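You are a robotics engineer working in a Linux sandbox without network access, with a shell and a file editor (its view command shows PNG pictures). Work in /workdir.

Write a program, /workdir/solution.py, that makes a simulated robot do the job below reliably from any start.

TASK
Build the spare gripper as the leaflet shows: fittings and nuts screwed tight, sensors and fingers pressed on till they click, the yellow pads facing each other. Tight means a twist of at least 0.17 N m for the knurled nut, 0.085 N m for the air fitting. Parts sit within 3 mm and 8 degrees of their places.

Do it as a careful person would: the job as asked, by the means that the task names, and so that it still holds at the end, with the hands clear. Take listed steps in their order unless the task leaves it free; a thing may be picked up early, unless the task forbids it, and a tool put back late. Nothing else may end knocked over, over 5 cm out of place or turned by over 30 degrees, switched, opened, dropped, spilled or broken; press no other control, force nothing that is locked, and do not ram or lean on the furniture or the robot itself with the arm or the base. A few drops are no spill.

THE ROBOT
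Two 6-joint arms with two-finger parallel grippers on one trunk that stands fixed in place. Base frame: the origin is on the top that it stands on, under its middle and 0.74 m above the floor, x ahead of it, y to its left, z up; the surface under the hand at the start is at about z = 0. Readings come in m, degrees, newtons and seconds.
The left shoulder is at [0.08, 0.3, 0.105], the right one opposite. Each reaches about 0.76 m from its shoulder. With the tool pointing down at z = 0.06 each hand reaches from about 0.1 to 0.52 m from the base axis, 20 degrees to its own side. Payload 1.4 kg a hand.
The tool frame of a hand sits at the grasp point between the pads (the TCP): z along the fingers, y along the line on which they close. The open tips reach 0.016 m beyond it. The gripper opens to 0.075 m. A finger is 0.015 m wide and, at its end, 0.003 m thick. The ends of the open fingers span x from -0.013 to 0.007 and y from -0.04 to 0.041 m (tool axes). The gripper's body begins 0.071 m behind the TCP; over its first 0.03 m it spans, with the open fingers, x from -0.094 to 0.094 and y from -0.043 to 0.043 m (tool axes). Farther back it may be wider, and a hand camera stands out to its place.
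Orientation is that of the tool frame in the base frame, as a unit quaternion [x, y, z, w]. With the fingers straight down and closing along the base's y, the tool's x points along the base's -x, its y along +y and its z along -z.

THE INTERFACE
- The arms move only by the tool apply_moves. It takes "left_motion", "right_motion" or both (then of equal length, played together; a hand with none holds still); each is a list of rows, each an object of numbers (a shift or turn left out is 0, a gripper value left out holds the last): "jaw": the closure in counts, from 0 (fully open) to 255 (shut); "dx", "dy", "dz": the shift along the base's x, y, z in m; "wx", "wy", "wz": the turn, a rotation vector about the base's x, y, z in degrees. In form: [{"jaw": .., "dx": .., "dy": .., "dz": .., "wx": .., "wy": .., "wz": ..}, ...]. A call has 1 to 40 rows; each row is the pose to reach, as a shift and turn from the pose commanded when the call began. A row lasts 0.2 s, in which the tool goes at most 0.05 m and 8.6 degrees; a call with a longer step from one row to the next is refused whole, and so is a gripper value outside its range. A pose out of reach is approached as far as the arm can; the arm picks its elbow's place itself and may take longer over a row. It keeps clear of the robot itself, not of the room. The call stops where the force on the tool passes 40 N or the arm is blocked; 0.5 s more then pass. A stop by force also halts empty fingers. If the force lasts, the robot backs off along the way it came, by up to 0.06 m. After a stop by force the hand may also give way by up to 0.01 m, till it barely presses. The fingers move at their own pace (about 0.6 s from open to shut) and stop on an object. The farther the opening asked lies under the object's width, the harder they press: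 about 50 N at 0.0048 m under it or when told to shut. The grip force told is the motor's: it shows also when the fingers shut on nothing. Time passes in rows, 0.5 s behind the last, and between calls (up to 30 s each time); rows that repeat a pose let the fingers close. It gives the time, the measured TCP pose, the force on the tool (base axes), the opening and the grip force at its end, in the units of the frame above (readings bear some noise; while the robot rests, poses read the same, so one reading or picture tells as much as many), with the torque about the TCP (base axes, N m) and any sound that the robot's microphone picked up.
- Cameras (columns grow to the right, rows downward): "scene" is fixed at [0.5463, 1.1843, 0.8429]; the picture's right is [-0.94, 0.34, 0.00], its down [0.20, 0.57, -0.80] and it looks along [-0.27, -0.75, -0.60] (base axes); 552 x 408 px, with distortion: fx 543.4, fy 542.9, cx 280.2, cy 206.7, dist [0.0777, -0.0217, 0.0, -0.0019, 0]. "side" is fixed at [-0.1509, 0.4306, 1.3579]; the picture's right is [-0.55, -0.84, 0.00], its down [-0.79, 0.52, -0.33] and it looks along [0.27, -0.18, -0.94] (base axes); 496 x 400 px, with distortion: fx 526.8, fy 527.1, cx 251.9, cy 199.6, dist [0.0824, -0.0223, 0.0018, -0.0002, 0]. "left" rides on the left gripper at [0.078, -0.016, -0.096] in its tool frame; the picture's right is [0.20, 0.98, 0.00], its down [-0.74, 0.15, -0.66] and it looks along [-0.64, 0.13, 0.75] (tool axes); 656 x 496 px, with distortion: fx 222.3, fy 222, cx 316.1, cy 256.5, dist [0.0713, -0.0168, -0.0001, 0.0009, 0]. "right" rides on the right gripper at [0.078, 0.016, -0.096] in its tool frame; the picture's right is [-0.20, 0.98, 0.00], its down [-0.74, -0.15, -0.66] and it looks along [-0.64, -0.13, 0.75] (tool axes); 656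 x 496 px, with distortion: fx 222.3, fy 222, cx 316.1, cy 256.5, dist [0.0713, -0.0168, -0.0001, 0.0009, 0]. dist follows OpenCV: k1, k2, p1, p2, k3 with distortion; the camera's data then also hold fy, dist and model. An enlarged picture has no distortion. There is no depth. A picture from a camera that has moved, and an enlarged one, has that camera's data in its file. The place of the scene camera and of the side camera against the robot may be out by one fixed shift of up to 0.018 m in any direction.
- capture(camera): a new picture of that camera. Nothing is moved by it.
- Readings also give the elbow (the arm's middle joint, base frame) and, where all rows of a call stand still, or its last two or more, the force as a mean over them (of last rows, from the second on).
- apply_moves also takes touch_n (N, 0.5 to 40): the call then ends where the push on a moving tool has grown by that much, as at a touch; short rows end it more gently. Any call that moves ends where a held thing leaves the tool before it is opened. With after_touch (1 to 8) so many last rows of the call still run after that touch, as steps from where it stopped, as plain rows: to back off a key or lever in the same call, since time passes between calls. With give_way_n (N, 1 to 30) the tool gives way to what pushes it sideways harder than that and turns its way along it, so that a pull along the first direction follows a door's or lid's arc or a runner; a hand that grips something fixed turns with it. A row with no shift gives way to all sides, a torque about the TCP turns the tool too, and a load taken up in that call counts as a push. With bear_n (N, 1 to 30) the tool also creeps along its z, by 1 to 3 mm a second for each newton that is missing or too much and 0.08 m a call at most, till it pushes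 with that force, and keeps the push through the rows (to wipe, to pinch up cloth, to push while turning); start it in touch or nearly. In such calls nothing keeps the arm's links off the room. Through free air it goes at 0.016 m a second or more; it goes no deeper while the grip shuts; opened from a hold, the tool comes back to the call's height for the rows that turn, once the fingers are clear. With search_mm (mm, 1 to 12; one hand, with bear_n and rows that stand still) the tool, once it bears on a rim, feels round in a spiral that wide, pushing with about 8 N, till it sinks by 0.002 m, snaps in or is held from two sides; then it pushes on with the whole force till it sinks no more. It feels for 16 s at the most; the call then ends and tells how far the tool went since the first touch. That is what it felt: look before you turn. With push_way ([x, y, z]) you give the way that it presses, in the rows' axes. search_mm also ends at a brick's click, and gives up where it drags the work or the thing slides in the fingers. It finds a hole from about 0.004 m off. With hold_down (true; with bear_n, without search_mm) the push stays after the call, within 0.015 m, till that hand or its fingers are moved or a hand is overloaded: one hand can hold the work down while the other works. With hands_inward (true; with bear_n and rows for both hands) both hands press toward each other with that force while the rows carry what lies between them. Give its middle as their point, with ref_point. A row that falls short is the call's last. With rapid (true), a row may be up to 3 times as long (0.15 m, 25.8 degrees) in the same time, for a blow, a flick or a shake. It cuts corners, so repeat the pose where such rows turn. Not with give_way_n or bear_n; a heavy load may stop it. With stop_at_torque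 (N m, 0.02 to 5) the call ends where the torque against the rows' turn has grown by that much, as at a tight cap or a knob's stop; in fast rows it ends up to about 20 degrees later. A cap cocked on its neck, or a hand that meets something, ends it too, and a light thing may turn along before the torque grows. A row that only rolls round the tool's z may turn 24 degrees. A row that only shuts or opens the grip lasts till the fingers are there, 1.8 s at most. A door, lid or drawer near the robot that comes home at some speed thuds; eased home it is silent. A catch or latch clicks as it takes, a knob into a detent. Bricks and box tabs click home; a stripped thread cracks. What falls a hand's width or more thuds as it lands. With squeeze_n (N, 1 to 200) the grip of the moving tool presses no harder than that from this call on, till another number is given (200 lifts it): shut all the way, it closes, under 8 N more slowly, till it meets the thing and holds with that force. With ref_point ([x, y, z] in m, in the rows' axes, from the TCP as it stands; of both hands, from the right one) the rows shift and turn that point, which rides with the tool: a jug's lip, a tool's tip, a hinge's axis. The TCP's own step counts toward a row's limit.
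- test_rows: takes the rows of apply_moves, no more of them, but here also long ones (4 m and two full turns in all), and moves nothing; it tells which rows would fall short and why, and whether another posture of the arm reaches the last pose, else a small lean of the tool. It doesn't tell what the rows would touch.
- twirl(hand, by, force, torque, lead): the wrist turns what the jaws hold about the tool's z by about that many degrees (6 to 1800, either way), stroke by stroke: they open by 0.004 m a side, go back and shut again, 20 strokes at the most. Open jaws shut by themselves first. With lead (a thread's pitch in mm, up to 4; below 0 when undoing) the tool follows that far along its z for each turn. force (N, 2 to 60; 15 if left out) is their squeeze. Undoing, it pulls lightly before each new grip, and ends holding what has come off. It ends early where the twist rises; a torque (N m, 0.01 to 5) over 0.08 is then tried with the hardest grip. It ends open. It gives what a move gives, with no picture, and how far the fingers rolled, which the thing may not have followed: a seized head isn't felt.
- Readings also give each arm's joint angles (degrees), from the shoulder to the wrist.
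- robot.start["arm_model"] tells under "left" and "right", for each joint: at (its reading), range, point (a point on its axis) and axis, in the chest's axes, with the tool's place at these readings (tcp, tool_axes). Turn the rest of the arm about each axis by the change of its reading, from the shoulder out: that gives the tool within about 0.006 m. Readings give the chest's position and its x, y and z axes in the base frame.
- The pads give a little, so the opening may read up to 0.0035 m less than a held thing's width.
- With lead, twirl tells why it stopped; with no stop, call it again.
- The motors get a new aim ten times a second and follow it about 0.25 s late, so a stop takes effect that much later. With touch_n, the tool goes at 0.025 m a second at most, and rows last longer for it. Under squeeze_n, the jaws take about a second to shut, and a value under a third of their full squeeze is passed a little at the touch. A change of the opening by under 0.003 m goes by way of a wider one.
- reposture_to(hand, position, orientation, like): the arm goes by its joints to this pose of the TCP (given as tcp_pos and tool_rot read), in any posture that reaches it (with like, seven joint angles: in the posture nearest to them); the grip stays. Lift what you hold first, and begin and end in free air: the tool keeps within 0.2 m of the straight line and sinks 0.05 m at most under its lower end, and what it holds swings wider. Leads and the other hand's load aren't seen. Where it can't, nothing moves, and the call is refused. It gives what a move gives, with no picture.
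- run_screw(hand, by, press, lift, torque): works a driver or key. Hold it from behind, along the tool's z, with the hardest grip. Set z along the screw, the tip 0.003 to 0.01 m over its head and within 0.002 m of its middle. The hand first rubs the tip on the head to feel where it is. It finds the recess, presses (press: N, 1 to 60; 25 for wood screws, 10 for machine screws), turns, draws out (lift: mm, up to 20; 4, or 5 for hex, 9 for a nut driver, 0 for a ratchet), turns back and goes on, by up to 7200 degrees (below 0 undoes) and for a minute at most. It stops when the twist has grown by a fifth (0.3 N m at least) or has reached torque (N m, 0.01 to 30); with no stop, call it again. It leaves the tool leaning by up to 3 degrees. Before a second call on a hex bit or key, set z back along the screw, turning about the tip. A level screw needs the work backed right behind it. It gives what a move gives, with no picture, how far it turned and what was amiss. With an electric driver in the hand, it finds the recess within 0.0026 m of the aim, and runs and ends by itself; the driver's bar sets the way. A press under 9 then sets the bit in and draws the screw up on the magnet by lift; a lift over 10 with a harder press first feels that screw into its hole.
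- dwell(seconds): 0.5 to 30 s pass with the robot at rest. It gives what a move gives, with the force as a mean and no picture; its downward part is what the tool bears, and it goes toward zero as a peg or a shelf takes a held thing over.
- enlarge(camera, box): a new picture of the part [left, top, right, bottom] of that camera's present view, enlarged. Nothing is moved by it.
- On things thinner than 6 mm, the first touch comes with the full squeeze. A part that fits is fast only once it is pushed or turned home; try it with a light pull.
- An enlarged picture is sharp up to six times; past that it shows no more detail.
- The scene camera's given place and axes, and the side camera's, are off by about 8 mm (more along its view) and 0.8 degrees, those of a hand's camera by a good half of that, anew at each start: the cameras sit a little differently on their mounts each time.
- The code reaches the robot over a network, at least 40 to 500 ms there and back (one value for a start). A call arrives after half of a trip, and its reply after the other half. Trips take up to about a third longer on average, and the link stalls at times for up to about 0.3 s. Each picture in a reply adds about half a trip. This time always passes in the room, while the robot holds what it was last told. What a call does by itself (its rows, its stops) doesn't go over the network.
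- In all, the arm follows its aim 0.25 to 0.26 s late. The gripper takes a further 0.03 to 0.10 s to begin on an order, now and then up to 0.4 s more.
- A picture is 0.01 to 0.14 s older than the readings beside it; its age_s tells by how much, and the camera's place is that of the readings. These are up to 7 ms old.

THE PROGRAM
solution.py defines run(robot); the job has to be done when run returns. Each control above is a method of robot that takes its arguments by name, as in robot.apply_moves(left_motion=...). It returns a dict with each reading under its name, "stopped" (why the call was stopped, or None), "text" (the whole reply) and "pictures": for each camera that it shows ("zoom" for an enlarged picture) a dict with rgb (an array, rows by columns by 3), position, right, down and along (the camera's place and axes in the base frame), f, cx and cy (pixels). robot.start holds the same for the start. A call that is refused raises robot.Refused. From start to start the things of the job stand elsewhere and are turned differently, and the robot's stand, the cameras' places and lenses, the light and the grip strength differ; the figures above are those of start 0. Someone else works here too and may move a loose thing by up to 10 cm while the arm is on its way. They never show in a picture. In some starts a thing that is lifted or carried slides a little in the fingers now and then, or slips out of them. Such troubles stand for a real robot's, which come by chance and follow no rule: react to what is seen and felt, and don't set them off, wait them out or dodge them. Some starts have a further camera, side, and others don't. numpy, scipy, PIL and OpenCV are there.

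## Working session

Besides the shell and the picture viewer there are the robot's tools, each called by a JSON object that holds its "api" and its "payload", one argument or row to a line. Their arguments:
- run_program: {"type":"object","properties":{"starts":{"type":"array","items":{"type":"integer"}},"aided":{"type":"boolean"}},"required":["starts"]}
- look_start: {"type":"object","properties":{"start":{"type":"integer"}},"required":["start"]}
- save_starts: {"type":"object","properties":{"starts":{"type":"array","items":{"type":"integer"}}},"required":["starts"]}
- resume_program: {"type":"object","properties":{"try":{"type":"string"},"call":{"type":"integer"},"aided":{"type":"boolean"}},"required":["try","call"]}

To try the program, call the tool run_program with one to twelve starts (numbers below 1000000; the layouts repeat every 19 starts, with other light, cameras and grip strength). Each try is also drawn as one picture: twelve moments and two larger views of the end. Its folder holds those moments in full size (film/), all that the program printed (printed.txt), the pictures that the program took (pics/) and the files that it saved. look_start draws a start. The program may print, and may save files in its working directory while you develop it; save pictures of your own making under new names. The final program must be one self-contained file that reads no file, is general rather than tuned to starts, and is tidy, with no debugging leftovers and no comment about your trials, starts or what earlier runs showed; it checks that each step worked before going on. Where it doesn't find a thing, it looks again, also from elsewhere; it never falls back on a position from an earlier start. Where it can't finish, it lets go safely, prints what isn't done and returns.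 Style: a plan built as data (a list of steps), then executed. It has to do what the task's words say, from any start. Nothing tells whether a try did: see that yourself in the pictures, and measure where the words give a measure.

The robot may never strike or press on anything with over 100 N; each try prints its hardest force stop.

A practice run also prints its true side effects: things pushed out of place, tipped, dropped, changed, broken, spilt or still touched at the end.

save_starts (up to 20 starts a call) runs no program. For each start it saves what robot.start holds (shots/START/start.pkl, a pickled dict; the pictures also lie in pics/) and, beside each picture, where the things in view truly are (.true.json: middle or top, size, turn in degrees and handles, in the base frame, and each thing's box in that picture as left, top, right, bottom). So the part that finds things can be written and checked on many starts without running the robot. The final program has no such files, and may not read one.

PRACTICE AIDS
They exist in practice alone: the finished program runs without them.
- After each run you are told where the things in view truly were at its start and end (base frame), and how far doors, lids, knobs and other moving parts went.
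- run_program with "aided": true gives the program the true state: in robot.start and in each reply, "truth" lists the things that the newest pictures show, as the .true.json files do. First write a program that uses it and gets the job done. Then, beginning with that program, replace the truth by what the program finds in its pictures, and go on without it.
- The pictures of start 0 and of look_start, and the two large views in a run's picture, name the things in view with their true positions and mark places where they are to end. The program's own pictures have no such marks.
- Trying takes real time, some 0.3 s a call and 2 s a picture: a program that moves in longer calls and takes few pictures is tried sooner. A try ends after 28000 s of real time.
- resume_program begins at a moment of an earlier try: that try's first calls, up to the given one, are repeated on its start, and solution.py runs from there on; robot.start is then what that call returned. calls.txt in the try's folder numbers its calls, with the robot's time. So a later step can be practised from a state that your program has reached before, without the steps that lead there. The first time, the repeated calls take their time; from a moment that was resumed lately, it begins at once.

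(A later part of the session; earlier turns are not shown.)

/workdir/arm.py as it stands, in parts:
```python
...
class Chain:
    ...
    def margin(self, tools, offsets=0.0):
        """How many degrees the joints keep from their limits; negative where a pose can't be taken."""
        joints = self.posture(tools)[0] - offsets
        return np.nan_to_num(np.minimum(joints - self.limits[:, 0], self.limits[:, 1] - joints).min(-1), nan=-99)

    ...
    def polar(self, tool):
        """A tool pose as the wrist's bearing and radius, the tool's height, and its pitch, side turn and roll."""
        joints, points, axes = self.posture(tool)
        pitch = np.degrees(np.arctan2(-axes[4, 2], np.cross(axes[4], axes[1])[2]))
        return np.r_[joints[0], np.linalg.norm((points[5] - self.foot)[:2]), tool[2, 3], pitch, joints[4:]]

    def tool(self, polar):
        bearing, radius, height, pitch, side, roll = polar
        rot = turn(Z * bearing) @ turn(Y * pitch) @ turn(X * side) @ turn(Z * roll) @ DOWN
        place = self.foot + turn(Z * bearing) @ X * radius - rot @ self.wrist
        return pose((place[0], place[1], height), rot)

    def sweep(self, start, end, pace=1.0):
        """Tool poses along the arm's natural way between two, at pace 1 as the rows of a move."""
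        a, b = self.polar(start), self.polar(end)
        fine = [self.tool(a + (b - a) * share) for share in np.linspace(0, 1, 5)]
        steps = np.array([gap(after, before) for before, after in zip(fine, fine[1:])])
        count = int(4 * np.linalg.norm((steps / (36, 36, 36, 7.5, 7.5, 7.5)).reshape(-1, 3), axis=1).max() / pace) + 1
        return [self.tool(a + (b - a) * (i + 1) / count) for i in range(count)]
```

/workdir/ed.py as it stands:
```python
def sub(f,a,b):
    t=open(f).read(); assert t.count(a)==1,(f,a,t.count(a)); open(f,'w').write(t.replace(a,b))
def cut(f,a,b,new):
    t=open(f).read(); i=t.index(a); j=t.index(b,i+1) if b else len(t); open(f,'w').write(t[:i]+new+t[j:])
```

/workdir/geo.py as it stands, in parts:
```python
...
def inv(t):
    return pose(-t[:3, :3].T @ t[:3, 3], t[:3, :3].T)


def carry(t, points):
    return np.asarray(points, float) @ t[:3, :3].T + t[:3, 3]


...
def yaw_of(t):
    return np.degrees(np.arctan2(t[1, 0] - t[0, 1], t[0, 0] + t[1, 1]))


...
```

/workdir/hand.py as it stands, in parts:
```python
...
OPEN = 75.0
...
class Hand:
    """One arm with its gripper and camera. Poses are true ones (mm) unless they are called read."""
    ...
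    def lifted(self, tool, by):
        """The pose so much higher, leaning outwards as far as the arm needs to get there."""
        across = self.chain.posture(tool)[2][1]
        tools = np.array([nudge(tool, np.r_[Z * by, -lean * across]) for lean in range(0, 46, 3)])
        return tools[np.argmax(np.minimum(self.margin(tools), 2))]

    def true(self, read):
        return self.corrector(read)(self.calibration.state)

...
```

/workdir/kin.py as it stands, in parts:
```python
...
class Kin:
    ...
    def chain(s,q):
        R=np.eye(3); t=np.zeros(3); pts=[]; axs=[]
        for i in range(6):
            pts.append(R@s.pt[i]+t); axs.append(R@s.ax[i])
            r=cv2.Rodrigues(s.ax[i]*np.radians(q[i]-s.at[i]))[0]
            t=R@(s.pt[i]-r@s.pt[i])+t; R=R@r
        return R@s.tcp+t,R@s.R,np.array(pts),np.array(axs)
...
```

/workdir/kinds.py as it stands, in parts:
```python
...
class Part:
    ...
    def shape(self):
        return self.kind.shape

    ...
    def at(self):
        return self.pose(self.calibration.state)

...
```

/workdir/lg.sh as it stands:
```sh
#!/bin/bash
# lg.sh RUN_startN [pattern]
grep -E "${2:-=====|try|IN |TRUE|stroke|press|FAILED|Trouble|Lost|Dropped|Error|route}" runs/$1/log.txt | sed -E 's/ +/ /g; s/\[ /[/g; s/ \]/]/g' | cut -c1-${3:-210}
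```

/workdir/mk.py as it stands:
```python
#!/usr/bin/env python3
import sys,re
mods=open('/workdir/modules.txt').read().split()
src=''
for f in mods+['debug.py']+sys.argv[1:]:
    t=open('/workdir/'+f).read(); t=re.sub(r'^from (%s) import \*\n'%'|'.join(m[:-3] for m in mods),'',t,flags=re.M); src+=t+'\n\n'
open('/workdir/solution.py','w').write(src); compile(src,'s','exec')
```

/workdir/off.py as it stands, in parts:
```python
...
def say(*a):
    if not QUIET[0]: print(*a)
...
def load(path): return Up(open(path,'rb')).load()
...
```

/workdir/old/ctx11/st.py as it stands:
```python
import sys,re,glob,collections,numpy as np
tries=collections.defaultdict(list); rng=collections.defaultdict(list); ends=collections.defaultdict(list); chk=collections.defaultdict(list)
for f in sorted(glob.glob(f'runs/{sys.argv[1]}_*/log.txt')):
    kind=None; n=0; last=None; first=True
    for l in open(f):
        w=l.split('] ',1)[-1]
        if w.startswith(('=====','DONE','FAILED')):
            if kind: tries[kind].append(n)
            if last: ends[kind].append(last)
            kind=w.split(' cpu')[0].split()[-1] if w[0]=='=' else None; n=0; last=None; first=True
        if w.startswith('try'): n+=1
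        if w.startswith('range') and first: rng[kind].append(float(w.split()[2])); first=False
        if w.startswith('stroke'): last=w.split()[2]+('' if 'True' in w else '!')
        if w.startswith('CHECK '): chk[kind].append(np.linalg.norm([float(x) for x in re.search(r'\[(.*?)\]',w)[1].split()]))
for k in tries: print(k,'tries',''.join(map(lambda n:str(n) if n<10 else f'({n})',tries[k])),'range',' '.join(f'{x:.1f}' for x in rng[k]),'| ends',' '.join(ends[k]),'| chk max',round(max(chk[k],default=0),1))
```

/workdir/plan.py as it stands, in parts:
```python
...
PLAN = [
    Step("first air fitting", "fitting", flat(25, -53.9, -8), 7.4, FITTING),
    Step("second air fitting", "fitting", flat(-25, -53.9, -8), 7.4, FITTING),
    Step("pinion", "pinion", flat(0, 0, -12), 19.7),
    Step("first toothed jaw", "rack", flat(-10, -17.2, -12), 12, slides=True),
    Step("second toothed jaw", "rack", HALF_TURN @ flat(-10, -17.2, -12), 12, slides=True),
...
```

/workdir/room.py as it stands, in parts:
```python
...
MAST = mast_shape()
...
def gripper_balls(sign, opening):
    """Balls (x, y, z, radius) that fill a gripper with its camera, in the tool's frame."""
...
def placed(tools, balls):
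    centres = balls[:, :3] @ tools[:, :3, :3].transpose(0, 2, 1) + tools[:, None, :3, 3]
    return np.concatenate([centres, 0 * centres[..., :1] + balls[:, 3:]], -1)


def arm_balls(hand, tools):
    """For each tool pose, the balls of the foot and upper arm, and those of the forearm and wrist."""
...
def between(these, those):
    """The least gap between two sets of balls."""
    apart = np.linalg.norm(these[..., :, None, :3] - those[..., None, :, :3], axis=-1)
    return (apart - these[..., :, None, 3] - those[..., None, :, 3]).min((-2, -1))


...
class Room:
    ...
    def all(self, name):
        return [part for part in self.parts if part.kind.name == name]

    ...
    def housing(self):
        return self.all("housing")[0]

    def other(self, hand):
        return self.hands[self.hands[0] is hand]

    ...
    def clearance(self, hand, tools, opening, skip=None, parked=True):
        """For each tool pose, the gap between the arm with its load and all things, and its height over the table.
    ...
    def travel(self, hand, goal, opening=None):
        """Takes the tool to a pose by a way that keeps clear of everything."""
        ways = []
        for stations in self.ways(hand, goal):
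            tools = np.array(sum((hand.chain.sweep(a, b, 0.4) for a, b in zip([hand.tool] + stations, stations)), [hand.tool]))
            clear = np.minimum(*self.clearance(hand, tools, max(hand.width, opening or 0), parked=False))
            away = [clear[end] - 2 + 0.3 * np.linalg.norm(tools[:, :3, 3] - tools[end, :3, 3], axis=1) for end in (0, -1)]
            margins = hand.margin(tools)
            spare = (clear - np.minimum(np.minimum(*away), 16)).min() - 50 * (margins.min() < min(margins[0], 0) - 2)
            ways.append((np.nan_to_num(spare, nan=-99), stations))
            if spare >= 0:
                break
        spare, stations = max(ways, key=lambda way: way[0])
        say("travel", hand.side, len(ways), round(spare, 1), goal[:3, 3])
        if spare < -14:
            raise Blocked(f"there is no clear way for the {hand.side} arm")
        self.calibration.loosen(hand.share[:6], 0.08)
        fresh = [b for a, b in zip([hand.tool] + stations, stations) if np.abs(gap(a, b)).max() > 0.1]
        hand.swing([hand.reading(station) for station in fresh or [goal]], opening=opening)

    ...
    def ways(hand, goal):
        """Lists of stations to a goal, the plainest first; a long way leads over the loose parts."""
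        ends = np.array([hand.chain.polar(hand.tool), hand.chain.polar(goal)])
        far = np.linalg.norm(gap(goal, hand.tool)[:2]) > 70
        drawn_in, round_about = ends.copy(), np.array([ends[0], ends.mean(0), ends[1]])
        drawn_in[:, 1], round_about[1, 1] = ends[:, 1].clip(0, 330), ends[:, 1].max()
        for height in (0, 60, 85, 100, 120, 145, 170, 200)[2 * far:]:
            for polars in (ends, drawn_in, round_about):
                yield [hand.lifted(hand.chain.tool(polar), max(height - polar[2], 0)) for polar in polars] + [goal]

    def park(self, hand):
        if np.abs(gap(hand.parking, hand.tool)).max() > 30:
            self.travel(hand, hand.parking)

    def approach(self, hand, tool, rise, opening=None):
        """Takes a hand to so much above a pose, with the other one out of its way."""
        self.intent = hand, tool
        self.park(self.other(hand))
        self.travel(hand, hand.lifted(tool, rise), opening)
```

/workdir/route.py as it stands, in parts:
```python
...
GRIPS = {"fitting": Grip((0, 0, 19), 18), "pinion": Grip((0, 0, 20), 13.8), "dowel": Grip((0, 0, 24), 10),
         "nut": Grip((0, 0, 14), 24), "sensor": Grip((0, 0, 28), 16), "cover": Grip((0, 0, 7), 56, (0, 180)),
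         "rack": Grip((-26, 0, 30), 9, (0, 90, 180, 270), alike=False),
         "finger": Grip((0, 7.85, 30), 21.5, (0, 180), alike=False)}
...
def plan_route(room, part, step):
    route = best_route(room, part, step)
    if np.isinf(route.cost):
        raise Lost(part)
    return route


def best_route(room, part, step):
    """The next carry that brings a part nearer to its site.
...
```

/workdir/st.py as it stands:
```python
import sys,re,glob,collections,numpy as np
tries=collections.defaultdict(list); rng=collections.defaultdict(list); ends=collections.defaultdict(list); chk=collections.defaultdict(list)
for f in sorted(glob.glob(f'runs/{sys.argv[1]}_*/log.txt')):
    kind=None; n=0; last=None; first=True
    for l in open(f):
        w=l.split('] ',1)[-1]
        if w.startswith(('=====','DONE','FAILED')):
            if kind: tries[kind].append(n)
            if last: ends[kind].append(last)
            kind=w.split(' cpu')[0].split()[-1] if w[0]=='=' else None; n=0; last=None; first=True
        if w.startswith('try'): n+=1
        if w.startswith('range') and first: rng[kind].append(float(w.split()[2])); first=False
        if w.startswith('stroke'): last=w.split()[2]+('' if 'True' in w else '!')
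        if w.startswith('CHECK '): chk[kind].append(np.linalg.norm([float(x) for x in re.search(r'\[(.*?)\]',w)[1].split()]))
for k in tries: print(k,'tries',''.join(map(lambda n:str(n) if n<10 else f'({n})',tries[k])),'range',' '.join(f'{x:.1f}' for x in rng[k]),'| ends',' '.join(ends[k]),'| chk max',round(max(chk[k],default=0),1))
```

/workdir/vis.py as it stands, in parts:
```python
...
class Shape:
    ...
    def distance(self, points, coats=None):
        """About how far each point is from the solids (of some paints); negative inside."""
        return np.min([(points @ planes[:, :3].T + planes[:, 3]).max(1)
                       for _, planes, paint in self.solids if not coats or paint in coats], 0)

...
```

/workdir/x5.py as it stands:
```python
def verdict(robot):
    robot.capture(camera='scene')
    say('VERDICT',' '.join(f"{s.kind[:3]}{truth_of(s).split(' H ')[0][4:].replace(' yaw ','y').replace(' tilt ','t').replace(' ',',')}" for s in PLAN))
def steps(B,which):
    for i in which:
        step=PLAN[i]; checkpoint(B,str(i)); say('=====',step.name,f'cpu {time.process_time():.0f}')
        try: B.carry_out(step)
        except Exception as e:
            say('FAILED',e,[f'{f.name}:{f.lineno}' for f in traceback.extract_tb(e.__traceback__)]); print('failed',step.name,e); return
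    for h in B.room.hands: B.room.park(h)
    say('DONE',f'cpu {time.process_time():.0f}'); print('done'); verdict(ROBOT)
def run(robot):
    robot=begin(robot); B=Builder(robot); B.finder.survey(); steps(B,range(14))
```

```bash
cd /workdir && cat vd.py; grep -h VERDICT runs/031_start154/log.txt runs/031_start158/log.txt; ./lg.sh 031_start154 'CHECK|TROUBLE|STOP' 200; ls runs/031_start154 | grep -v '^n0\|^ck_'; tail -c 1500 runs/031_start154/printed.txt
```

```text
import re,glob,sys,numpy as np
np.set_printoptions(precision=1,suppress=True,linewidth=200)
for d in sorted(glob.glob('runs/%s_start*'%sys.argv[1])):
    try: L=open(d+'/log.txt').read()
    except OSError: continue
    m=re.search(r'VERDICT (.*)',L)
    if not m: print(d,'no verdict'); continue
    V=np.array([[float(x) for x in s.replace(',',' ').split()] for s in re.findall(r'\[([^\]]*)\]',m.group(1))])
    c=V[[0,1,2,5,6,8,9,10,11]].mean(0)
    print(d[5:],'common',c[:2],'racks',V[3:5,0]-c[0],'fingers',V[12:,0]-c[0],'cover',V[7,:2]-c[:2],'z',V[:,2].astype(int))
[811 1206s] VERDICT fit,[,0.3,-0.6,,0.,]y109t0 fit,[,0.3,-0.4,,0.,]y171t0 pin,[,0.4,-0.3,,0.,]y85t0 rac,[,0.8,-0.4,,0.,]y0t0 rac,[-1.,,-0.5,,0.,]y0t0 dow,[-142.2,,,34.7,,,,0.,]y109t0 dow,[,0.1,-1.3,,0.,]y109t0 cov,[,0.7,-1.3,,0.,]y-180t0 nut,[,0.1,-0.3,,0.,]y131t0 nut,[,0.7,-0.3,,0.,]y-39t0 sen,[,0.1,-0.7,,0.,]y-108t0 sen,[,0.1,-0.5,,0.,]y-137t0 fin,[,1.6,-1.1,,0.,]y0t0 fin,[-1.5,-0.8,,0.,]y0t0
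[868 1477s] VERDICT fit,[-0.9,-1.,,,0.,]y-40t0 fit,[-0.9,-0.2,,0.,]y-39t0 pin,[,0.,,-0.5,,0.,]y108t0 rac,[,0.7,-0.1,,0.,]y0t0 rac,[0.3,0.1,0.,]y-1t0 dow,[-0.4,-0.7,,0.,]y81t0 dow,[,0.5,-0.3,,0.,]y157t0 cov,[,1.,,-1.5,,0.,]y-1t0 nut,[,0.1,-0.8,,0.,]y-67t0 nut,[-0.,,-0.2,,0.,]y0t0 sen,[-0.1,-1.1,,0.,]y-125t0 sen,[-0.1,-0.3,,0.,]y63t0 fin,[,1.,-0.,,0.]y0t0 fin,[-0.9,-1.,,,0.,]y1t0
[42 92s] CHECKPOINT 0
[108 197s] STOP right stopped in row 16 (right hand): the torque grew by the amount asked; the commanded pose is now the measured one
[113 201s] CHECK fitting [0.03 -0.33 0.13] 0.67 TRUE [0.9 0.8 0.] yaw 109 tilt 0 H [0.277, 0.004] 73.0
[113 201s] CHECKPOINT 1
[179 312s] STOP right stopped in row 4 (right hand): the torque grew by the amount asked; the commanded pose is now the measured one
[184 316s] CHECK fitting [0.11 0.03 0.02] 0.63 TRUE [0. 0.6 0.] yaw 171 tilt 0 H [0.277, 0.004] 74.0
[184 316s] CHECKPOINT 2
[247 385s] CHECK pinion [-0.06 0.18 0.18] 0.74 TRUE [0.4 -0.3 0.] yaw 84 tilt 0 H [0.277, 0.004] 74.0
[247 385s] CHECKPOINT 3
[293 438s] CHECK rack [1.16 -0.48 0.4] 0.7 TRUE [0.8 -0.4 0.] yaw 0 tilt 0 H [0.277, 0.004] 74.0
[293 438s] CHECKPOINT 4
[325 478s] CHECK rack [-0.28 -0.36 0.13] 0.61 TRUE [0. -0.2 0.] yaw 0 tilt 0 H [0.277, 0.004] 74.0
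[325 478s] CHECKPOINT 5
[364 528s] CHECK dowel [0.18 0.28 0.23] 0.74 TRUE [0. -0.5 0.] yaw 72 tilt 0 H [0.277, 0.004] 74.0
[364 528s] CHECKPOINT 6
[394 571s] CHECK dowel [-0.03 0.35 -0.19] 0.57 TRUE [0.8 -0.1 0.] yaw 108 tilt 0 H [0.277, 0.004] 74.0
[394 571s] CHECKPOINT 7
[419 604s] CHECK cover [0.55 -0.39 -0.55] 0.85 TRUE [1.6 -1. 0.] yaw -180 tilt 0 H [0.277, 0.004] 74.0
[419 604s] CHECKPOINT 8
[539 797s] STOP left stopped in row 3 (left hand): the torque grew by the amount asked; the commanded pose is now the measured one
[544 801s] CHECK nut [0.14 0.12 -0.37] 0.73 TRUE [0.1 -0. 0.] yaw 131 tilt 0 H [0.277, 0.004] 73.0
[544 801s] CHECKPOINT 9
[669 1018s] STOP right stopped in row 5 (right hand): the torque grew by the amount asked; the commanded pose is now the measured one
[674 1022s] CHECK nut [0.08 0. -0.24] 0.76 TRUE [0.7 -0.3 0.] yaw -39 tilt 0 H [0.278, 0.004] 74.0
[674 1022s] CHECKPOINT 10
[709 1065s] CHECK sensor [-0.08 -0.41 0.71] 0.66 TRUE [0.1 -0.7 0.] yaw -108 tilt 0 H [0.278, 0.004] 74.0
[709 1065s] CHECKPOINT 11
[746 1112s] CHECK sensor [0.22 -0.5 0.91] 0.73 TRUE [0.1 -0.5 0.] yaw -137 tilt 0 H [0.278, 0.004] 74.0
[746 1112s] CHECKPOINT 12
[775 1150s] CHECK finger [0.2 -0.01 -0.25] 0.78 TRUE [1.6 -1.1 0.] yaw 0 tilt 0 H [0.278, 0.004] 74.0
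[775 1150s] CHECKPOINT 13
[809 1199s] CHECK finger [-0.6 -0.16 -0.45] 0.76 TRUE [-1.5 -0.8 0.] yaw 0 tilt 0 H [0.278, 0.004] 74.0
calls.txt
film
film.png
log.txt
pics
printed.txt
solution.py
done
```

```bash
cd /workdir && ./lg.sh 031_start158 'CHECK|TROUBLE|STOP|route|set down' 170; python3 st.py 031
```

```text
[50 146s] CHECKPOINT 0
[52 153s] route right -0.1 lean 0 None
[120 279s] STOP right stopped in row 5 (right hand): the torque grew by the amount asked; the commanded pose is now the measured one
[125 284s] CHECK fitting [-0.03 -0.16 -0.19] 0.64 TRUE [0.1 0.5 0.] yaw -39 tilt 0 H [0.36, -0.192] -102.0
[125 284s] CHECKPOINT 1
[127 290s] route right 50.3 lean 45 [235. -90. 0.]
[140 313s] set down [0.65 0.1 -0.03 0.35 0.3 0.08]
[146 322s] route right -0.3 lean 0 None
[215 445s] STOP right stopped in row 6 (right hand): the torque grew by the amount asked; the commanded pose is now the measured one
[220 450s] CHECK fitting [-0.13 -0.07 -0.11] 0.65 TRUE [-0.6 -0.4 0.] yaw -39 tilt 0 H [0.359, -0.192] -101.0
[220 450s] CHECKPOINT 2
[222 457s] route right 3.3 lean 0 None
[250 497s] CHECK pinion [0.25 -0.13 -0.07] 0.76 TRUE [0.6 -0.3 0.] yaw 109 tilt 0 H [0.359, -0.192] -101.0
[250 497s] CHECKPOINT 3
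[252 502s] route right -3.9 lean 0 None
[277 536s] CHECK rack [-0.2 0.2 0.26] 0.63 TRUE [-0.5 0.4 0.] yaw 0 tilt 0 H [0.359, -0.192] -101.0
[277 536s] CHECKPOINT 4
[280 543s] route left 21.2 lean 0 [250. 60. 0.]
[292 562s] set down [2.33 -0.42 -1. -0.31 -0.55 0.28]
[299 574s] route right -4.5 lean 0 None
[343 631s] CHECK rack [-0.07 0.58 0.7] 0.62 TRUE [-0.7 0.4 0.] yaw -1 tilt 0 H [0.359, -0.192] -101.0
[343 631s] CHECKPOINT 5
[345 635s] route right -1.4 lean 0 None
[372 669s] CHECK dowel [0.33 -0.2 -0.25] 0.53 TRUE [0.2 -0.2 0.] yaw 81 tilt 0 H [0.359, -0.192] -101.0
[372 669s] CHECKPOINT 6
[374 673s] route right -1.4 lean 0 None
[409 718s] CHECK dowel [0.08 -0.29 -0.07] 0.52 TRUE [-0.1 0.3 0.] yaw 157 tilt 0 H [0.359, -0.192] -101.0
[409 718s] CHECKPOINT 7
[412 728s] route left 32.8 lean 0 [250. 60. 0.]
[429 752s] set down [-0.46 0.14 -0.66 -0.01 0.12 0.11]
[436 767s] route right 5.6 lean 0 None
[464 804s] CHECK cover [0.39 -0.2 -0.46] 0.86 TRUE [0.6 -0.3 0.] yaw 0 tilt 0 H [0.359, -0.192] -101.0
[464 804s] CHECKPOINT 8
[466 810s] route right -1.6 lean 0 None
[599 1042s] STOP right stopped in row 6 (right hand): the torque grew by the amount asked; the commanded pose is now the measured one
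[604 1046s] CHECK nut [-0.1 0.99 0.83] 0.72 TRUE [-1. -0.4 0.] yaw -67 tilt 0 H [0.358, -0.192] -103.0
[604 1046s] CHECKPOINT 9
[606 1052s] route right -2.2 lean 0 None
[721 1263s] STOP right stopped in row 4 (right hand): the torque grew by the amount asked; the commanded pose is now the measured one
[726 1268s] CHECK nut [-0.11 0.48 -0.07] 0.73 TRUE [0.9 0.8 0.] yaw 0 tilt 0 H [0.357, -0.191] -102.0
[726 1268s] CHECKPOINT 10
[728 1272s] route right 1.2 lean 0 None
[760 1315s] CHECK sensor [-0.19 0.84 1.12] 0.75 TRUE [1.2 -0.1 0.] yaw -125 tilt 0 H [0.357, -0.191] -102.0
[760 1315s] CHECKPOINT 11
[762 1319s] route right 1.6 lean 0 None
[796 1363s] CHECK sensor [-0.71 0.79 1.16] 0.76 TRUE [1. 0.5 0.] yaw 63 tilt 0 H [0.357, -0.191] -102.0
[796 1363s] CHECKPOINT 12
[798 1368s] route right 0.1 lean 0 None
[835 1419s] CHECK finger [0.95 0.63 -0.19] 0.77 TRUE [2.4 0.5 0.] yaw 0 tilt 0 H [0.357, -0.191] -102.0
[835 1419s] CHECKPOINT 13
[837 1426s] route right 20.0 lean 25 None
[866 1470s] CHECK finger [-0.43 0.16 -0.14] 0.63 TRUE [-0.9 -1. -1.] yaw 1 tilt 0 H [0.35, -0.179] -89.0
fitting tries 111111114121241111111211 range -0.4 0.8 -0.8 -0.0 -1.0 -2.2 0.5 -1.1 1.9 -1.0 -0.6 -0.4 -1.0 0.4 -2.1 -0.1 -0.1 -0.1 -0.8 -1.3 -0.9 -0.4 -0.7 -0.8 | ends 1077 1062 1076 1071 1074 1072 1072 1072 1075 1073 1073 1074 1074 1078 1077 1075 1074 1074 1079 1073 1073 1082 1075 1074 | chk max 0.7
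pinion tries 152111111111 range 1.8 -0.6 0.4 -0.2 -0.9 -0.0 1.3 -1.1 1.0 0.4 -0.1 0.6 | ends  | chk max 0.6
jaw tries 11111113101111131111111(11) range  | ends  | chk max 2.1
pin tries 2121111212111111112141 range -0.6 1.1 -0.8 -0.9 0.1 0.0 0.4 -1.1 -0.2 -0.9 -1.1 -1.0 -1.7 0.0 -0.7 -1.1 -1.5 -1.3 0.1 -0.8 -0.2 -0.2 | ends  | chk max 1.0
cover tries 11112111211 range  | ends  | chk max 0.9
nut tries 2112124112124111123121 range -0.7 -0.9 -1.6 -1.7 0.1 -1.8 -0.4 -1.1 -0.3 -0.6 -0.5 -0.2 0.3 0.6 -0.2 -0.9 -2.9 0.3 -0.4 -1.9 -1.2 -0.3 | ends 2185 2186 2181 2181 2181 2187 2183 2186 2190 2183 2180 2193 2177 2181 2189 2195 2171 2169 2189 2196 2185 2184 | chk max 1.3
sensor tries 1111111111611213122111 range 0.1 -0.3 0.6 0.3 -1.0 -0.6 -0.6 -1.2 -1.4 -1.9 -0.8 -0.2 -3.0 -2.8 -0.1 -0.1 -1.5 -0.5 -1.3 0.0 0.5 1.9 | ends  | chk max 1.6
finger tries 1111111161116211211121 range  | ends  | chk max 1.2
```

```bash
cd /workdir && sed -n '/CHECKPOINT 13/,$p' runs/031_start158/log.txt | cut -c1-220; echo; sed -n '/CHECKPOINT 4/,/CHECKPOINT 5/p' runs/031_start158/log.txt | cut -c1-200 | sed -n '14,70p'
```

```text
[835 1419s] CHECKPOINT 13
[835 1419s] ===== second finger cpu 156
[835 1419s] travel right 18 -8.3 [ 48.4  -74.71  84.06]
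[837 1426s] see finger [ 2.72 -0.36 -0.15 -0.86  0.42 -1.74] 0.73 0.81
[837 1426s] route right 20.0 lean 25 None
[837 1426s] eased [-3.  0.  0. -0. -0. -0.]
[842 1432s] see finger [-0.43 -0.51  0.75 -1.29  0.72  0.44] 0.69 0.77
[844 1435s] at grasp [ 0.06 -0.9   1.12 -0.08  0.18  0.1 ] true [-0.6  0.8] yaw 69.0 tilt 0
[845 1436s] gripped p [ 49.72 -76.77  38.15] lag [ 0.6  1.4 -1.3] f [-0.5 -0.9 -0.7] tq [ 0.04 -0.01  0.  ] w 20.5 g 54 
[848 1438s] held 0.57 news [-0.17 -0.01 -0.19  0.71  0.79  0.2 ] surprise 0.9 taken [-0.31  0.01 -0.02  0.4   0.45  0.08]
[848 1438s] travel right 18 -8.8 [ 350.08 -233.11  121.79]
[850 1444s] housing [-6.42  7.45 -0.47  0.03 -0.75 12.87] 0.38
[850 1444s] held 0.71 news [-0.7  -0.56  1.76  1.1   1.52  1.12] surprise 4.1 taken [-0.37 -0.19  0.55  0.33  0.28  0.75]
[854 1452s] housing [0.08 4.3  0.72 0.57 1.24 0.47] 0.56
[854 1452s] held 0.7 news [-0.48 -0.5   1.37  1.2   1.86  1.07] surprise 3.4 taken [-0.31 -0.17  0.42  0.39  0.31  0.68]
[859 1460s] try 0 settled [-0.14 -0.26  0.26] landed [-0.11  0.23  5.98] end [-0.11  0.23  5.98 -1.78 -0.11  0.12] f [-3.5 -0.2 -1.6] 
[860 1463s] press 8 [2.2 0.  8.2] heard: snap
[863 1465s] housing [ 0.7  -0.68 -0.09  0.01 -0.    0.17] 0.61
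[863 1465s] centre [-0.33  0.16 -0.01] 0.56 TRUE [-0.9 -1.   0. ] yaw 1 tilt 0 H [0.35, -0.179] -89.0
[866 1470s] housing [-0.87  0.13  0.04 -0.15  0.14 -0.08] 0.6
[866 1470s] CHECK finger [-0.43  0.16 -0.14] 0.63 TRUE [-0.9 -1.  -1. ] yaw 1 tilt 0 H [0.35, -0.179] -89.0
[866 1470s] travel right 18 -1.3 [ 225. -320.  165.]
[867 1477s] DONE cpu 169
[868 1477s] VERDICT fit,[-0.9,-1.,,,0.,]y-40t0 fit,[-0.9,-0.2,,0.,]y-39t0 pin,[,0.,,-0.5,,0.,]y108t0 rac,[,0.7,-0.1,,0.,]y0t0 rac,[0.3,0.1,0.,]y-1t0 dow,[-0.4,-0.7,,0.,]y81t0 dow,[,0.5,-0.3,,0.,]y157t0 cov,[,1.,,-1.5,,0.

[292 562s] set down [ 2.33 -0.42 -1.   -0.31 -0.55  0.28]
[296 567s] travel left 1 8.6 [225. 320. 165.]
[297 571s] travel right 1 15.8 [270.8   41.29  85.  ]
[299 574s] see rack [-0.1   1.98  0.14  0.48 -0.85  0.15] 0.57 0.7
[299 574s] route right -4.5 lean 0 None
[299 574s] eased [ 0.  0. -0.  0.  0.  0.]
[303 580s] see rack [ 0.69  0.55 -0.4   0.15 -0.44 -0.05] 0.51 0.65
[304 581s] at grasp [ 0.62 -0.21 -0.52 -0.19  0.05  0.11] true [-0.8 -0.7] yaw 135.0 tilt 0
[305 583s] gripped p [270.81  43.58  40.  ] lag [-0.  0.  1.] f [-1.4 -1.9 -0.2] tq [ 0.04 -0.01  0.  ] w 8.4 g 54 
[308 585s] held 0.41 news [-2.48 -0.4   3.35 -1.76 -1.23 -1.23] surprise 15.8 taken [-1.22 -0.44  1.   -0.61 -1.15 -0.49]
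[308 585s] travel right 9 2.0 [ 370.24 -231.03  101.8 ]
[310 591s] housing [ 0.1   0.21 -0.19  0.15  0.31  0.  ] 0.65
[310 591s] held 0.49 news [-0.14 -0.01  0.11 -0.45  0.66  0.13] surprise 0.4 taken [-0.12 -0.03 -0.01 -0.2   0.4   0.2 ]
[316 598s] housing [-0.53 -0.14  0.13 -0.05 -0.58  0.15] 0.69
[316 598s] held 0.52 news [-0.1  -0.12 -0.07 -0.16  0.62  0.35] surprise 0.4 taken [-0.15 -0.08 -0.03 -0.12  0.39  0.3 ]
[318 602s] try 0 settled [-0.29  0.28  0.53] landed [ 0.5  -0.64 10.77] end [ 0.5  -0.64 10.77 -0.88 -0.26 -0.03] f [-1.9  0.   1.4] 
[321 604s] housing [-0.31  0.9  -0.1  -0.06 -0.05  0.16] 0.7
[321 604s] held 0.54 news [-1.92  0.19 -0.43 -0.91 -2.04 -0.09] surprise 4.8 taken [-1.88  0.11 -0.21 -0.54 -1.29  0.18]
[326 611s] try 1 settled [-0.3   0.33 -0.22] landed [ 0.31 -0.07 10.79] end [ 0.31 -0.07 10.79 -0.85 -0.01 -0.06] f [-0.5  0.2  2.9] 
[330 615s] housing [-0.28 -0.47  0.21  0.05  0.04 -0.04] 0.71
[330 615s] held 0.47 news [-0.03  0.21 -0.26 -0.88  0.52 -0.06] surprise 1.0 taken [-0.11  0.1  -0.17 -0.38  0.28  0.13]
[337 625s] try 2 settled [-1.76  0.34 -0.75] landed [0.28 1.94 2.19] end [ 0.28  1.94  2.19 -0.99 -0.35  0.13] f [ 1.2  0.5 -1.1] 
[340 627s] housing [ 0.24  0.01 -0.01 -0.13  0.05 -0.08] 0.7
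[340 627s] centre [-0.04  0.73  0.92] 0.64 TRUE [-0.7  0.4  0. ] yaw -1 tilt 0 H [0.359, -0.192] -101.0
[343 631s] housing [ 0.44 -0.19 -0.04  0.21  0.72 -0.09] 0.66
[343 631s] CHECK rack [-0.07  0.58  0.7 ] 0.62 TRUE [-0.7  0.4  0. ] yaw -1 tilt 0 H [0.359, -0.192] -101.0
[343 631s] CHECKPOINT 5
```

```bash
cd /workdir && cat arm.py; cat > t75.py <<'E'
from off import *
n,B=load('runs/031_start158/ck_13.pk'); room=B.room; step=PLAN[13]; part=room.all('finger')[0]
r=plan_route(room,part,step); hand=r.hand; print(hand.side,hand.tool[:3,3],yaw_of(hand.tool),room.housing.at[:3,3])
goal=hand.lifted(part.at@r.grasp,45)
def detail(hand,tools,opening):
    gripper,(base,forearm)=gripper_balls(hand.sign,round(opening)),arm_balls(hand,tools)
    g=placed(tools,np.r_[gripper,hand.load])
    H=room.housing
    dh=lambda b:(H.shape.distance(carry(inv(H.at),b[...,:3].reshape(-1,3))).reshape(b.shape[:2])-b[...,3]).min(1)
    return dh(g),dh(forearm),between(g[:,:len(gripper):2],base),(MAST.distance(g[...,:3].reshape(-1,3)).reshape(g.shape[:2])-g[...,3]).min(1)
for stations in room.ways(hand,goal):
    tools = np.array(sum((hand.chain.sweep(a, b, 0.4) for a, b in zip([hand.tool] + stations, stations)), [hand.tool]))
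    clear = np.minimum(*room.clearance(hand, tools, max(hand.width, 37), parked=False))
    away = [clear[end] - 2 + 0.3 * np.linalg.norm(tools[:, :3, 3] - tools[end, :3, 3], axis=1) for end in (0, -1)]
    sp=clear - np.minimum(np.minimum(*away), 16); i=sp.argmin()
    print(round(sp.min(),1),round(hand.margin(tools).min(),1),tools[i,:3,3].round(),round(clear[i],1),[round(x.min(),1) for x in detail(hand,tools,37)], round(tools[:,2,3].max()))
E
OMP_NUM_THREADS=1 python3 t75.py
```

```text
from geo import *

DOWN = np.diag([-1.0, 1.0, -1.0])
JOINTS = [0, 1, 3, 4, 5, 6]


def upright(place, yaw, lean=0.0):
    """A tool pose that points down, turned by yaw and leaning about the line on which the fingers close."""
    return pose(place, turn(Z * yaw) @ turn(-Y * lean) @ DOWN)


def dot(a, b):
    return (a * b).sum(-1, keepdims=True)


class Chain:
    """An arm's kinematics: a turning foot, three joints in one upright plane, a side joint and a roll."""

    def __init__(self, model, chest, tool):
        points = (np.array(model["point"])[JOINTS] + chest) * 1000
        wrist = points[5] + tool[:3, 2] * ((points[4] - points[5]) @ tool[:3, 2])
        self.foot, self.wrist = points[0] * (1, 1, 0), carry(inv(tool), wrist) * (1, 0, 1)
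        self.shoulder = np.linalg.norm((points[1] - points[0])[:2]), points[1, 2]
        self.upper, self.fore, self.drop = np.linalg.norm(np.diff([*points[1:4], wrist], axis=0), axis=1)
        joints, _, axes = self.posture(tool)
        signs = np.sign(dot(axes, np.array(model["axis"])[JOINTS]))
        self.limits = np.sort(joints[:, None] + signs * (np.array(model["range"]) - np.c_[model["at"]])[JOINTS])
        self.limits[0] = np.clip(self.limits[0], -125, 125)

    def posture(self, tools):
        """The joints' angles, points and axes for tool poses; the angles are nan out of reach."""
        wrist, back = tools[..., :3, 3] + tools[..., :3, :3] @ self.wrist, -tools[..., :3, 2]
        bearing = np.arctan2(wrist[..., 1:2] - self.foot[1], wrist[..., :1] - self.foot[0])
        out, across = X * np.cos(bearing) + Y * np.sin(bearing), Y * np.cos(bearing) - X * np.sin(bearing)
        pitch = np.arctan2(dot(back, out), back[..., 2:])
        ahead, up = out * np.cos(pitch) - Z * np.sin(pitch), out * np.sin(pitch) + Z * np.cos(pitch)
        shoulder, knuckle = self.foot + out * self.shoulder[0] + Z * self.shoulder[1], wrist + self.drop * up
        span = np.linalg.norm(knuckle - shoulder, axis=-1, keepdims=True)
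        cosine = (self.upper ** 2 + span ** 2 - self.fore ** 2) / (2 * self.upper * span)
        upper = np.arctan2(dot(knuckle - shoulder, out), (knuckle - shoulder)[..., 2:]) - np.arccos(cosine.clip(-1, 1))
        elbow = shoulder + self.upper * (out * np.sin(upper) + Z * np.cos(upper))
        fore = np.where(cosine < 1, np.arctan2(dot(knuckle - elbow, out), (knuckle - elbow)[..., 2:]), np.nan)
        roll = np.arctan2(dot(ahead, -tools[..., :3, 1]), dot(ahead, -tools[..., :3, 0]))
        joints = np.concatenate([bearing, upper, fore - upper, pitch - fore, np.arcsin(dot(back, -across).clip(-1, 1)), roll], -1)
        points = np.stack([0 * out + self.foot, shoulder, elbow, knuckle, wrist, wrist], -2)
        return np.degrees(joints), points, np.stack([0 * out + Z, across, across, across, ahead, back], -2)

    def margin(self, tools, offsets=0.0):
        """How many degrees the joints keep from their limits; negative where a pose can't be taken."""
        joints = self.posture(tools)[0] - offsets
        return np.nan_to_num(np.minimum(joints - self.limits[:, 0], self.limits[:, 1] - joints).min(-1), nan=-99)

    def slopes(self, tool):
        """The tool's step (mm, degrees) for one degree of each joint."""
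        _, points, axes = self.posture(tool)
        return np.r_[np.radians(np.cross(axes, tool[:3, 3] - points)).T, axes.T]

    def polar(self, tool):
        """A tool pose as the wrist's bearing and radius, the tool's height, and its pitch, side turn and roll."""
        joints, points, axes = self.posture(tool)
        pitch = np.degrees(np.arctan2(-axes[4, 2], np.cross(axes[4], axes[1])[2]))
        return np.r_[joints[0], np.linalg.norm((points[5] - self.foot)[:2]), tool[2, 3], pitch, joints[4:]]

    def tool(self, polar):
        bearing, radius, height, pitch, side, roll = polar
        rot = turn(Z * bearing) @ turn(Y * pitch) @ turn(X * side) @ turn(Z * roll) @ DOWN
        place = self.foot + turn(Z * bearing) @ X * radius - rot @ self.wrist
        return pose((place[0], place[1], height), rot)

    def sweep(self, start, end, pace=1.0):
        """Tool poses along the arm's natural way between two, at pace 1 as the rows of a move."""
        a, b = self.polar(start), self.polar(end)
        fine = [self.tool(a + (b - a) * share) for share in np.linspace(0, 1, 5)]
        steps = np.array([gap(after, before) for before, after in zip(fine, fine[1:])])
        count = int(4 * np.linalg.norm((steps / (36, 36, 36, 7.5, 7.5, 7.5)).reshape(-1, 3), axis=1).max() / pace) + 1
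        return [self.tool(a + (b - a) * (i + 1) / count) for i in range(count)]
right [ 371.7  -159.28  104.71] -95.67551279242794 [ 359.3  -192.13   38.  ]
-8.0 12.1 [ 350. -139.  103.] 1.2 [np.float64(-0.5), np.float64(109.9), np.float64(34.8), np.float64(7.2)] 105
-14.7 12.1 [ 330. -167.  104.] -1.7 [np.float64(-5.5), np.float64(110.3), np.float64(32.1), np.float64(7.2)] 105
-9.6 12.1 [ 73. -52.  87.] 1.3 [np.float64(2.4), np.float64(109.9), np.float64(34.8), np.float64(5.6)] 105
-7.8 12.1 [ 350. -139.  104.] 1.4 [np.float64(-0.5), np.float64(114.9), np.float64(34.8), np.float64(7.2)] 105
-14.7 12.1 [ 340. -178.  105.] -3.3 [np.float64(-5.5), np.float64(114.9), np.float64(34.8), np.float64(7.2)] 105
-10.7 12.1 [ 73. -52. 100.] 1.3 [np.float64(2.4), np.float64(114.0), np.float64(34.8), np.float64(5.6)] 105
-9.8 8.6 [ 58. -71. 120.] 2.4 [np.float64(0.2), np.float64(114.9), np.float64(34.8), np.float64(7.2)] 120
-14.1 11.3 [ 330. -167.  120.] -0.3 [np.float64(-3.2), np.float64(114.9), np.float64(34.8), np.float64(7.2)] 120
-15.0 8.6 [ 64. -60. 120.] -1.4 [np.float64(2.4), np.float64(114.9), np.float64(34.8), np.float64(5.6)] 120
-13.6 2.7 [ 58. -71. 145.] 2.4 [np.float64(2.4), np.float64(114.9), np.float64(34.8), np.float64(7.2)] 145
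-13.0 5.5 [ 48. -75. 145.] 3.0 [np.float64(-0.5), np.float64(114.9), np.float64(34.8), np.float64(7.2)] 145
-17.9 2.7 [ 56. -67. 145.] -1.9 [np.float64(2.4), np.float64(114.9), np.float64(34.8), np.float64(5.6)] 145
-13.0 4.4 [ 48. -75. 170.] 3.0 [np.float64(2.0), np.float64(114.9), np.float64(34.8), np.float64(7.2)] 170
-13.0 3.1 [ 48. -75. 170.] 3.0 [np.float64(2.4), np.float64(114.9), np.float64(34.8), np.float64(7.2)] 170
-17.9 4.4 [ 56. -67. 170.] -1.9 [np.float64(2.0), np.float64(114.9), np.float64(34.8), np.float64(5.6)] 170
-13.0 4.9 [ 48. -75. 200.] 3.0 [np.float64(1.8), np.float64(114.9), np.float64(34.8), np.float64(7.2)] 200
-13.0 2.8 [ 48. -75. 200.] 3.0 [np.float64(2.4), np.float64(114.9), np.float64(34.8), np.float64(7.2)] 200
-17.4 4.8 [ 56. -67. 200.] -1.4 [np.float64(1.8), np.float64(114.9), np.float64(34.8), np.float64(5.8)] 200
```

```bash
cd /workdir && python3 - <<'E'
from ed import *
cut('room.py','''        ways = []
        for stations in self.ways(hand, goal):''','''        say("travel"''','''        ways = []
        for stations in self.ways(hand, goal):
            tools = np.array(sum((hand.chain.sweep(a, b, 0.4) for a, b in zip([hand.tool] + stations, stations)), [hand.tool]))
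            clear = np.minimum(*self.clearance(hand, tools, max(hand.width, opening or 0), parked=False))
            ends = [(clear[end] - 2, np.linalg.norm(tools[:, :3, 3] - tools[end, :3, 3], axis=1)) for end in (0, -1)]
            wanted = np.min([np.minimum(there + 0.3 * away, 16) for there, away in ends], 0)
            margins = hand.margin(tools)
            lack = np.nan_to_num(wanted - clear, nan=99) + 50 * (margins.min() < min(margins[0], 0) - 2)
            cost = sum(half.max().clip(0) for half in np.array_split(lack + 2 * (np.minimum(wanted, 5) - clear).clip(0), 2))
            ways.append((np.nan_to_num(cost, nan=999), -lack.max(), stations))
            if cost <= 0:
                break
        _, spare, stations = min(ways, key=lambda way: way[0])
''')
cut('room.py','''        for height in (0, 60, 85, 100, 120, 145, 170, 200)[2 * far:]:''','''    def park(''','''        levels = (0, 60, 85, 100, 120, 145, 170, 200)[2 * far:]
        uneven = [pair for level in levels[2::2] for pair in ((level, levels[0]), (levels[0], level))]
        for heights in [(level, level) for level in levels] + uneven:
            for polars in (ends, drawn_in, round_about):
                rises = (np.linspace(*heights, len(polars)) - polars[:, 2]).clip(0)
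                yield [hand.lifted(hand.chain.tool(polar), rise) for polar, rise in zip(polars, rises)] + [goal]

''')
E
./mk.py x5.py; cat > t75.py <<'E'
from off import *
import sys
QUIET[0]=False
def fake(self,stations,**k):
    print('   stations',[self.true(s)[:3,3].round().tolist() for s in stations]); self.read=self.aim=stations[-1]
Hand.swing=fake
def test(path,i,name=None):
    n,B=load(f'runs/{path}/ck_{i}.pk'); room=B.room; step=PLAN[i]
    part=min(room.all(step.kind), key=lambda part: best_route(room, part, step).cost)
    r=plan_route(room,part,step); hand=r.hand; t=time.time()
    try: room.approach(hand,part.at@r.grasp,45,GRIPS[step.kind].opening)
    except Blocked as e: print('BLOCKED',e)
    print(path,i,round(time.time()-t,2))
test('031_start158',13)
test('031_start160',2)
E
OMP_NUM_THREADS=1 python3 t75.py; ./lg.sh 031_start160 'TROUBLE|travel .* 18 |route' 150 | head -30; ./lg.sh 031_start156 'TROUBLE|STOP.*other' 250
```

```text
travel right 30 -5.4 [ 48.4  -74.71  84.06]
   stations [[340.0, -178.0, 170.0], [48.0, -75.0, 85.0], [48.0, -75.0, 84.0]]
031_start158 13 1.71
travel right 30 -25.9 [18.01 80.78 75.  ]
BLOCKED there is no clear way for the right arm
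031_start160 2 1.45
[50 119s] route right -0.1 lean 0 None
[133 232s] route right 2.1 lean 0 None
[201 325s] travel right 18 -25.9 [18.01 80.78 75.]
[201 325s] TROUBLE there is no clear way for the right arm in ['mount', 'fetch', 'pick', 'approach', 'travel']
[204 331s] travel left 18 -1.5 [19.19 81.1 74.93]
[206 336s] route left 5.5 lean 7 None
[213 341s] travel left 18 -37.2 [176.56 -6.82 97.94]
[213 341s] TROUBLE there is no clear way for the left arm in ['mount', 'fetch', 'approach', 'travel']
[226 357s] route left 1.0 lean 0 None
[262 399s] route right -3.2 lean 0 None
[305 441s] route left -3.0 lean 0 None
[330 471s] route right -1.4 lean 0 None
[362 504s] route right 3.3 lean 0 None
[400 546s] route left 8.0 lean 0 None
[441 593s] route right -1.8 lean 0 None
[572 772s] route right 0.6 lean 0 None
[579 778s] travel right 18 -1.3 [114.26 -44.41 108.08]
[699 955s] route right 1.7 lean 0 None
[734 992s] route right 2.5 lean 0 None
[746 1001s] travel right 18 -5.4 [134.78 33.93 95.45]
[767 1027s] travel right 18 -0.1 [225. -320. 165.]
[770 1037s] route left -2.0 lean 0 None
[837 1101s] travel left 18 -3.2 [200.19 231.7 85.]
[839 1108s] route left -3.0 lean 0 None
[886 1154s] travel left 18 -3.3 [225. 320. 165.]
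[268 402s] STOP right right hand out of reach, approached as far as the arm can: row 1 (row 1: the arm would meet the other arm; short by 0.005 m and 1.0 degrees)
[269 402s] STOP right right hand out of reach, approached as far as the arm can: row 1 (row 1: the arm would meet the other arm; short by 0.008 m and 1.0 degrees)
[270 403s] STOP right right hand out of reach, approached as far as the arm can: row 1 (row 1: the arm would meet the other arm; short by 0.007 m and 1.0 degrees)
[271 404s] STOP right right hand out of reach, approached as far as the arm can: row 1 (row 1: the arm would meet the other arm; short by 0.007 m and 1.0 degrees)
[272 405s] STOP right right hand out of reach, approached as far as the arm can: row 1 (row 1: the arm would meet the other arm; short by 0.012 m and 0.0 degrees)
[274 406s] STOP right right hand out of reach, approached as far as the arm can: row 1 (row 1: the arm would meet the other arm; short by 0.011 m and 0.0 degrees)
[275 406s] STOP right right hand out of reach, approached as far as the arm can: row 1 (row 1: the arm would meet the other arm; short by 0.01 m and 0.0 degrees)
[276 407s] STOP right right hand out of reach, approached as far as the arm can: row 1 (row 1: the arm would meet the other arm; short by 0.01 m and 0.0 degrees)
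[276 407s] TROUBLE the right hand doesn't get to its place in ['mount', 'fetch', 'pick', 'settle']
[283 416s] STOP right right hand out of reach, approached as far as the arm can: row 1 (row 1: the arm would meet the other arm; short by 0.005 m and 1.0 degrees)
[285 417s] STOP right right hand out of reach, approached as far as the arm can: row 1 (row 1: the arm would meet the other arm; short by 0.01 m and 1.0 degrees)
[286 418s] STOP right right hand out of reach, approached as far as the arm can: row 1 (row 1: the arm would meet the other arm; short by 0.011 m and 1.0 degrees)
[287 419s] STOP right right hand out of reach, approached as far as the arm can: row 1 (row 1: the arm would meet the other arm; short by 0.011 m and 1.0 degrees)
[287 419s] TROUBLE the right hand doesn't get to its place in ['mount', 'fetch', 'pick', 'settle']
```

```bash
cd /workdir && sed -n '/CHECKPOINT 3/,/CHECKPOINT 4/p' runs/031_start156/log.txt | grep -v 'STOP\|held\|housing' | cut -c1-170 | head -40; cat > t76.py <<'E'
from off import *
n,B=load('runs/031_start156/ck_3.pk'); room=B.room; step=PLAN[3]
for part in room.all('rack'):
    r=best_route(room,part,step); print(part.middle,r.cost,r.hand.side,r.stance)
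    h=r.hand; t=(part.at@r.grasp)[None]; o=room.other(h)
    g=placed(t,gripper_balls(h.sign,25)); base,fore=arm_balls(h,t)
    ob,of=arm_balls(o,o.parking[None]); og=placed(o.parking[None],gripper_balls(o.sign,OPEN)[:18])
    print([[round(between(a,b)[0]) for b in (ob[:,:3],ob[:,3:],of,og)] for a in (g[:,:12],g[:,12:],fore)], h.chain.polar(t[0]))
E
OMP_NUM_THREADS=1 python3 t76.py
```

```text
[236 365s] CHECKPOINT 3
[236 365s] ===== first toothed jaw cpu 82
[236 365s] travel right 4 2.3 [206.46   9.8   85.  ]
[238 370s] see rack [ 0.07  2.14 -3.27  0.79 -0.22 -0.22] 0.58 0.71
[238 370s] route right -4.1 lean 0 None
[238 370s] eased [ 0.  0.  0.  0.  0. -0.]
[242 373s] see rack [-0.58 -0.2  -0.75  0.19 -0.28 -0.07] 0.59 0.69
[243 374s] at grasp [-0.39  0.43  0.8   0.27  0.04 -0.08] true [-0.9  1. ] yaw -123.0 tilt 0
[244 375s] gripped p [205.87  10.6   38.75] lag [ 0.5 -0.1 -0.5] f [-1.4 -0.4 -0.1] tq [-0.07  0.05 -0.02] w 8.5 g 54 
[247 377s] travel right 10 2.0 [ 332.73 -207.06   99.52]
[259 391s] try 0 settled [-0.42  0.24  0.04] landed [1.79 0.04 5.02] end [ 0.4  -1.39 -0.81 -0.06 -0.18  0.22] f [2.3 0.7 4.3] 
[262 393s] centre [ 0.25 -0.58 -0.16] 0.68 TRUE [ 0.9 -1.3  0. ] yaw 0 tilt 0 H [0.294, -0.21] 169.0
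[265 396s] CHECK rack [ 0.37 -0.79 -0.19] 0.68 TRUE [ 0.9 -1.3  0. ] yaw 0 tilt 0 H [0.294, -0.21] 169.0
[265 396s] CHECKPOINT 4
[237.01 179.05  18.  ] 28.702712806994015 left <off.Stance object at 0x7f2950b00940>
[[330, 361, 420, 359], [339, 370, 442, 377], [329, 355, 362, 318]] [-53.28 196.69  40.    -0.     0.   -95.1 ]
[192.12 -11.89  18.  ] 0.9063133022089529 right None
[[173, 204, 243, 195], [186, 217, 279, 216], [185, 212, 181, 139]] [ 63.75 386.04  40.    -0.     0.    -7.23]
```

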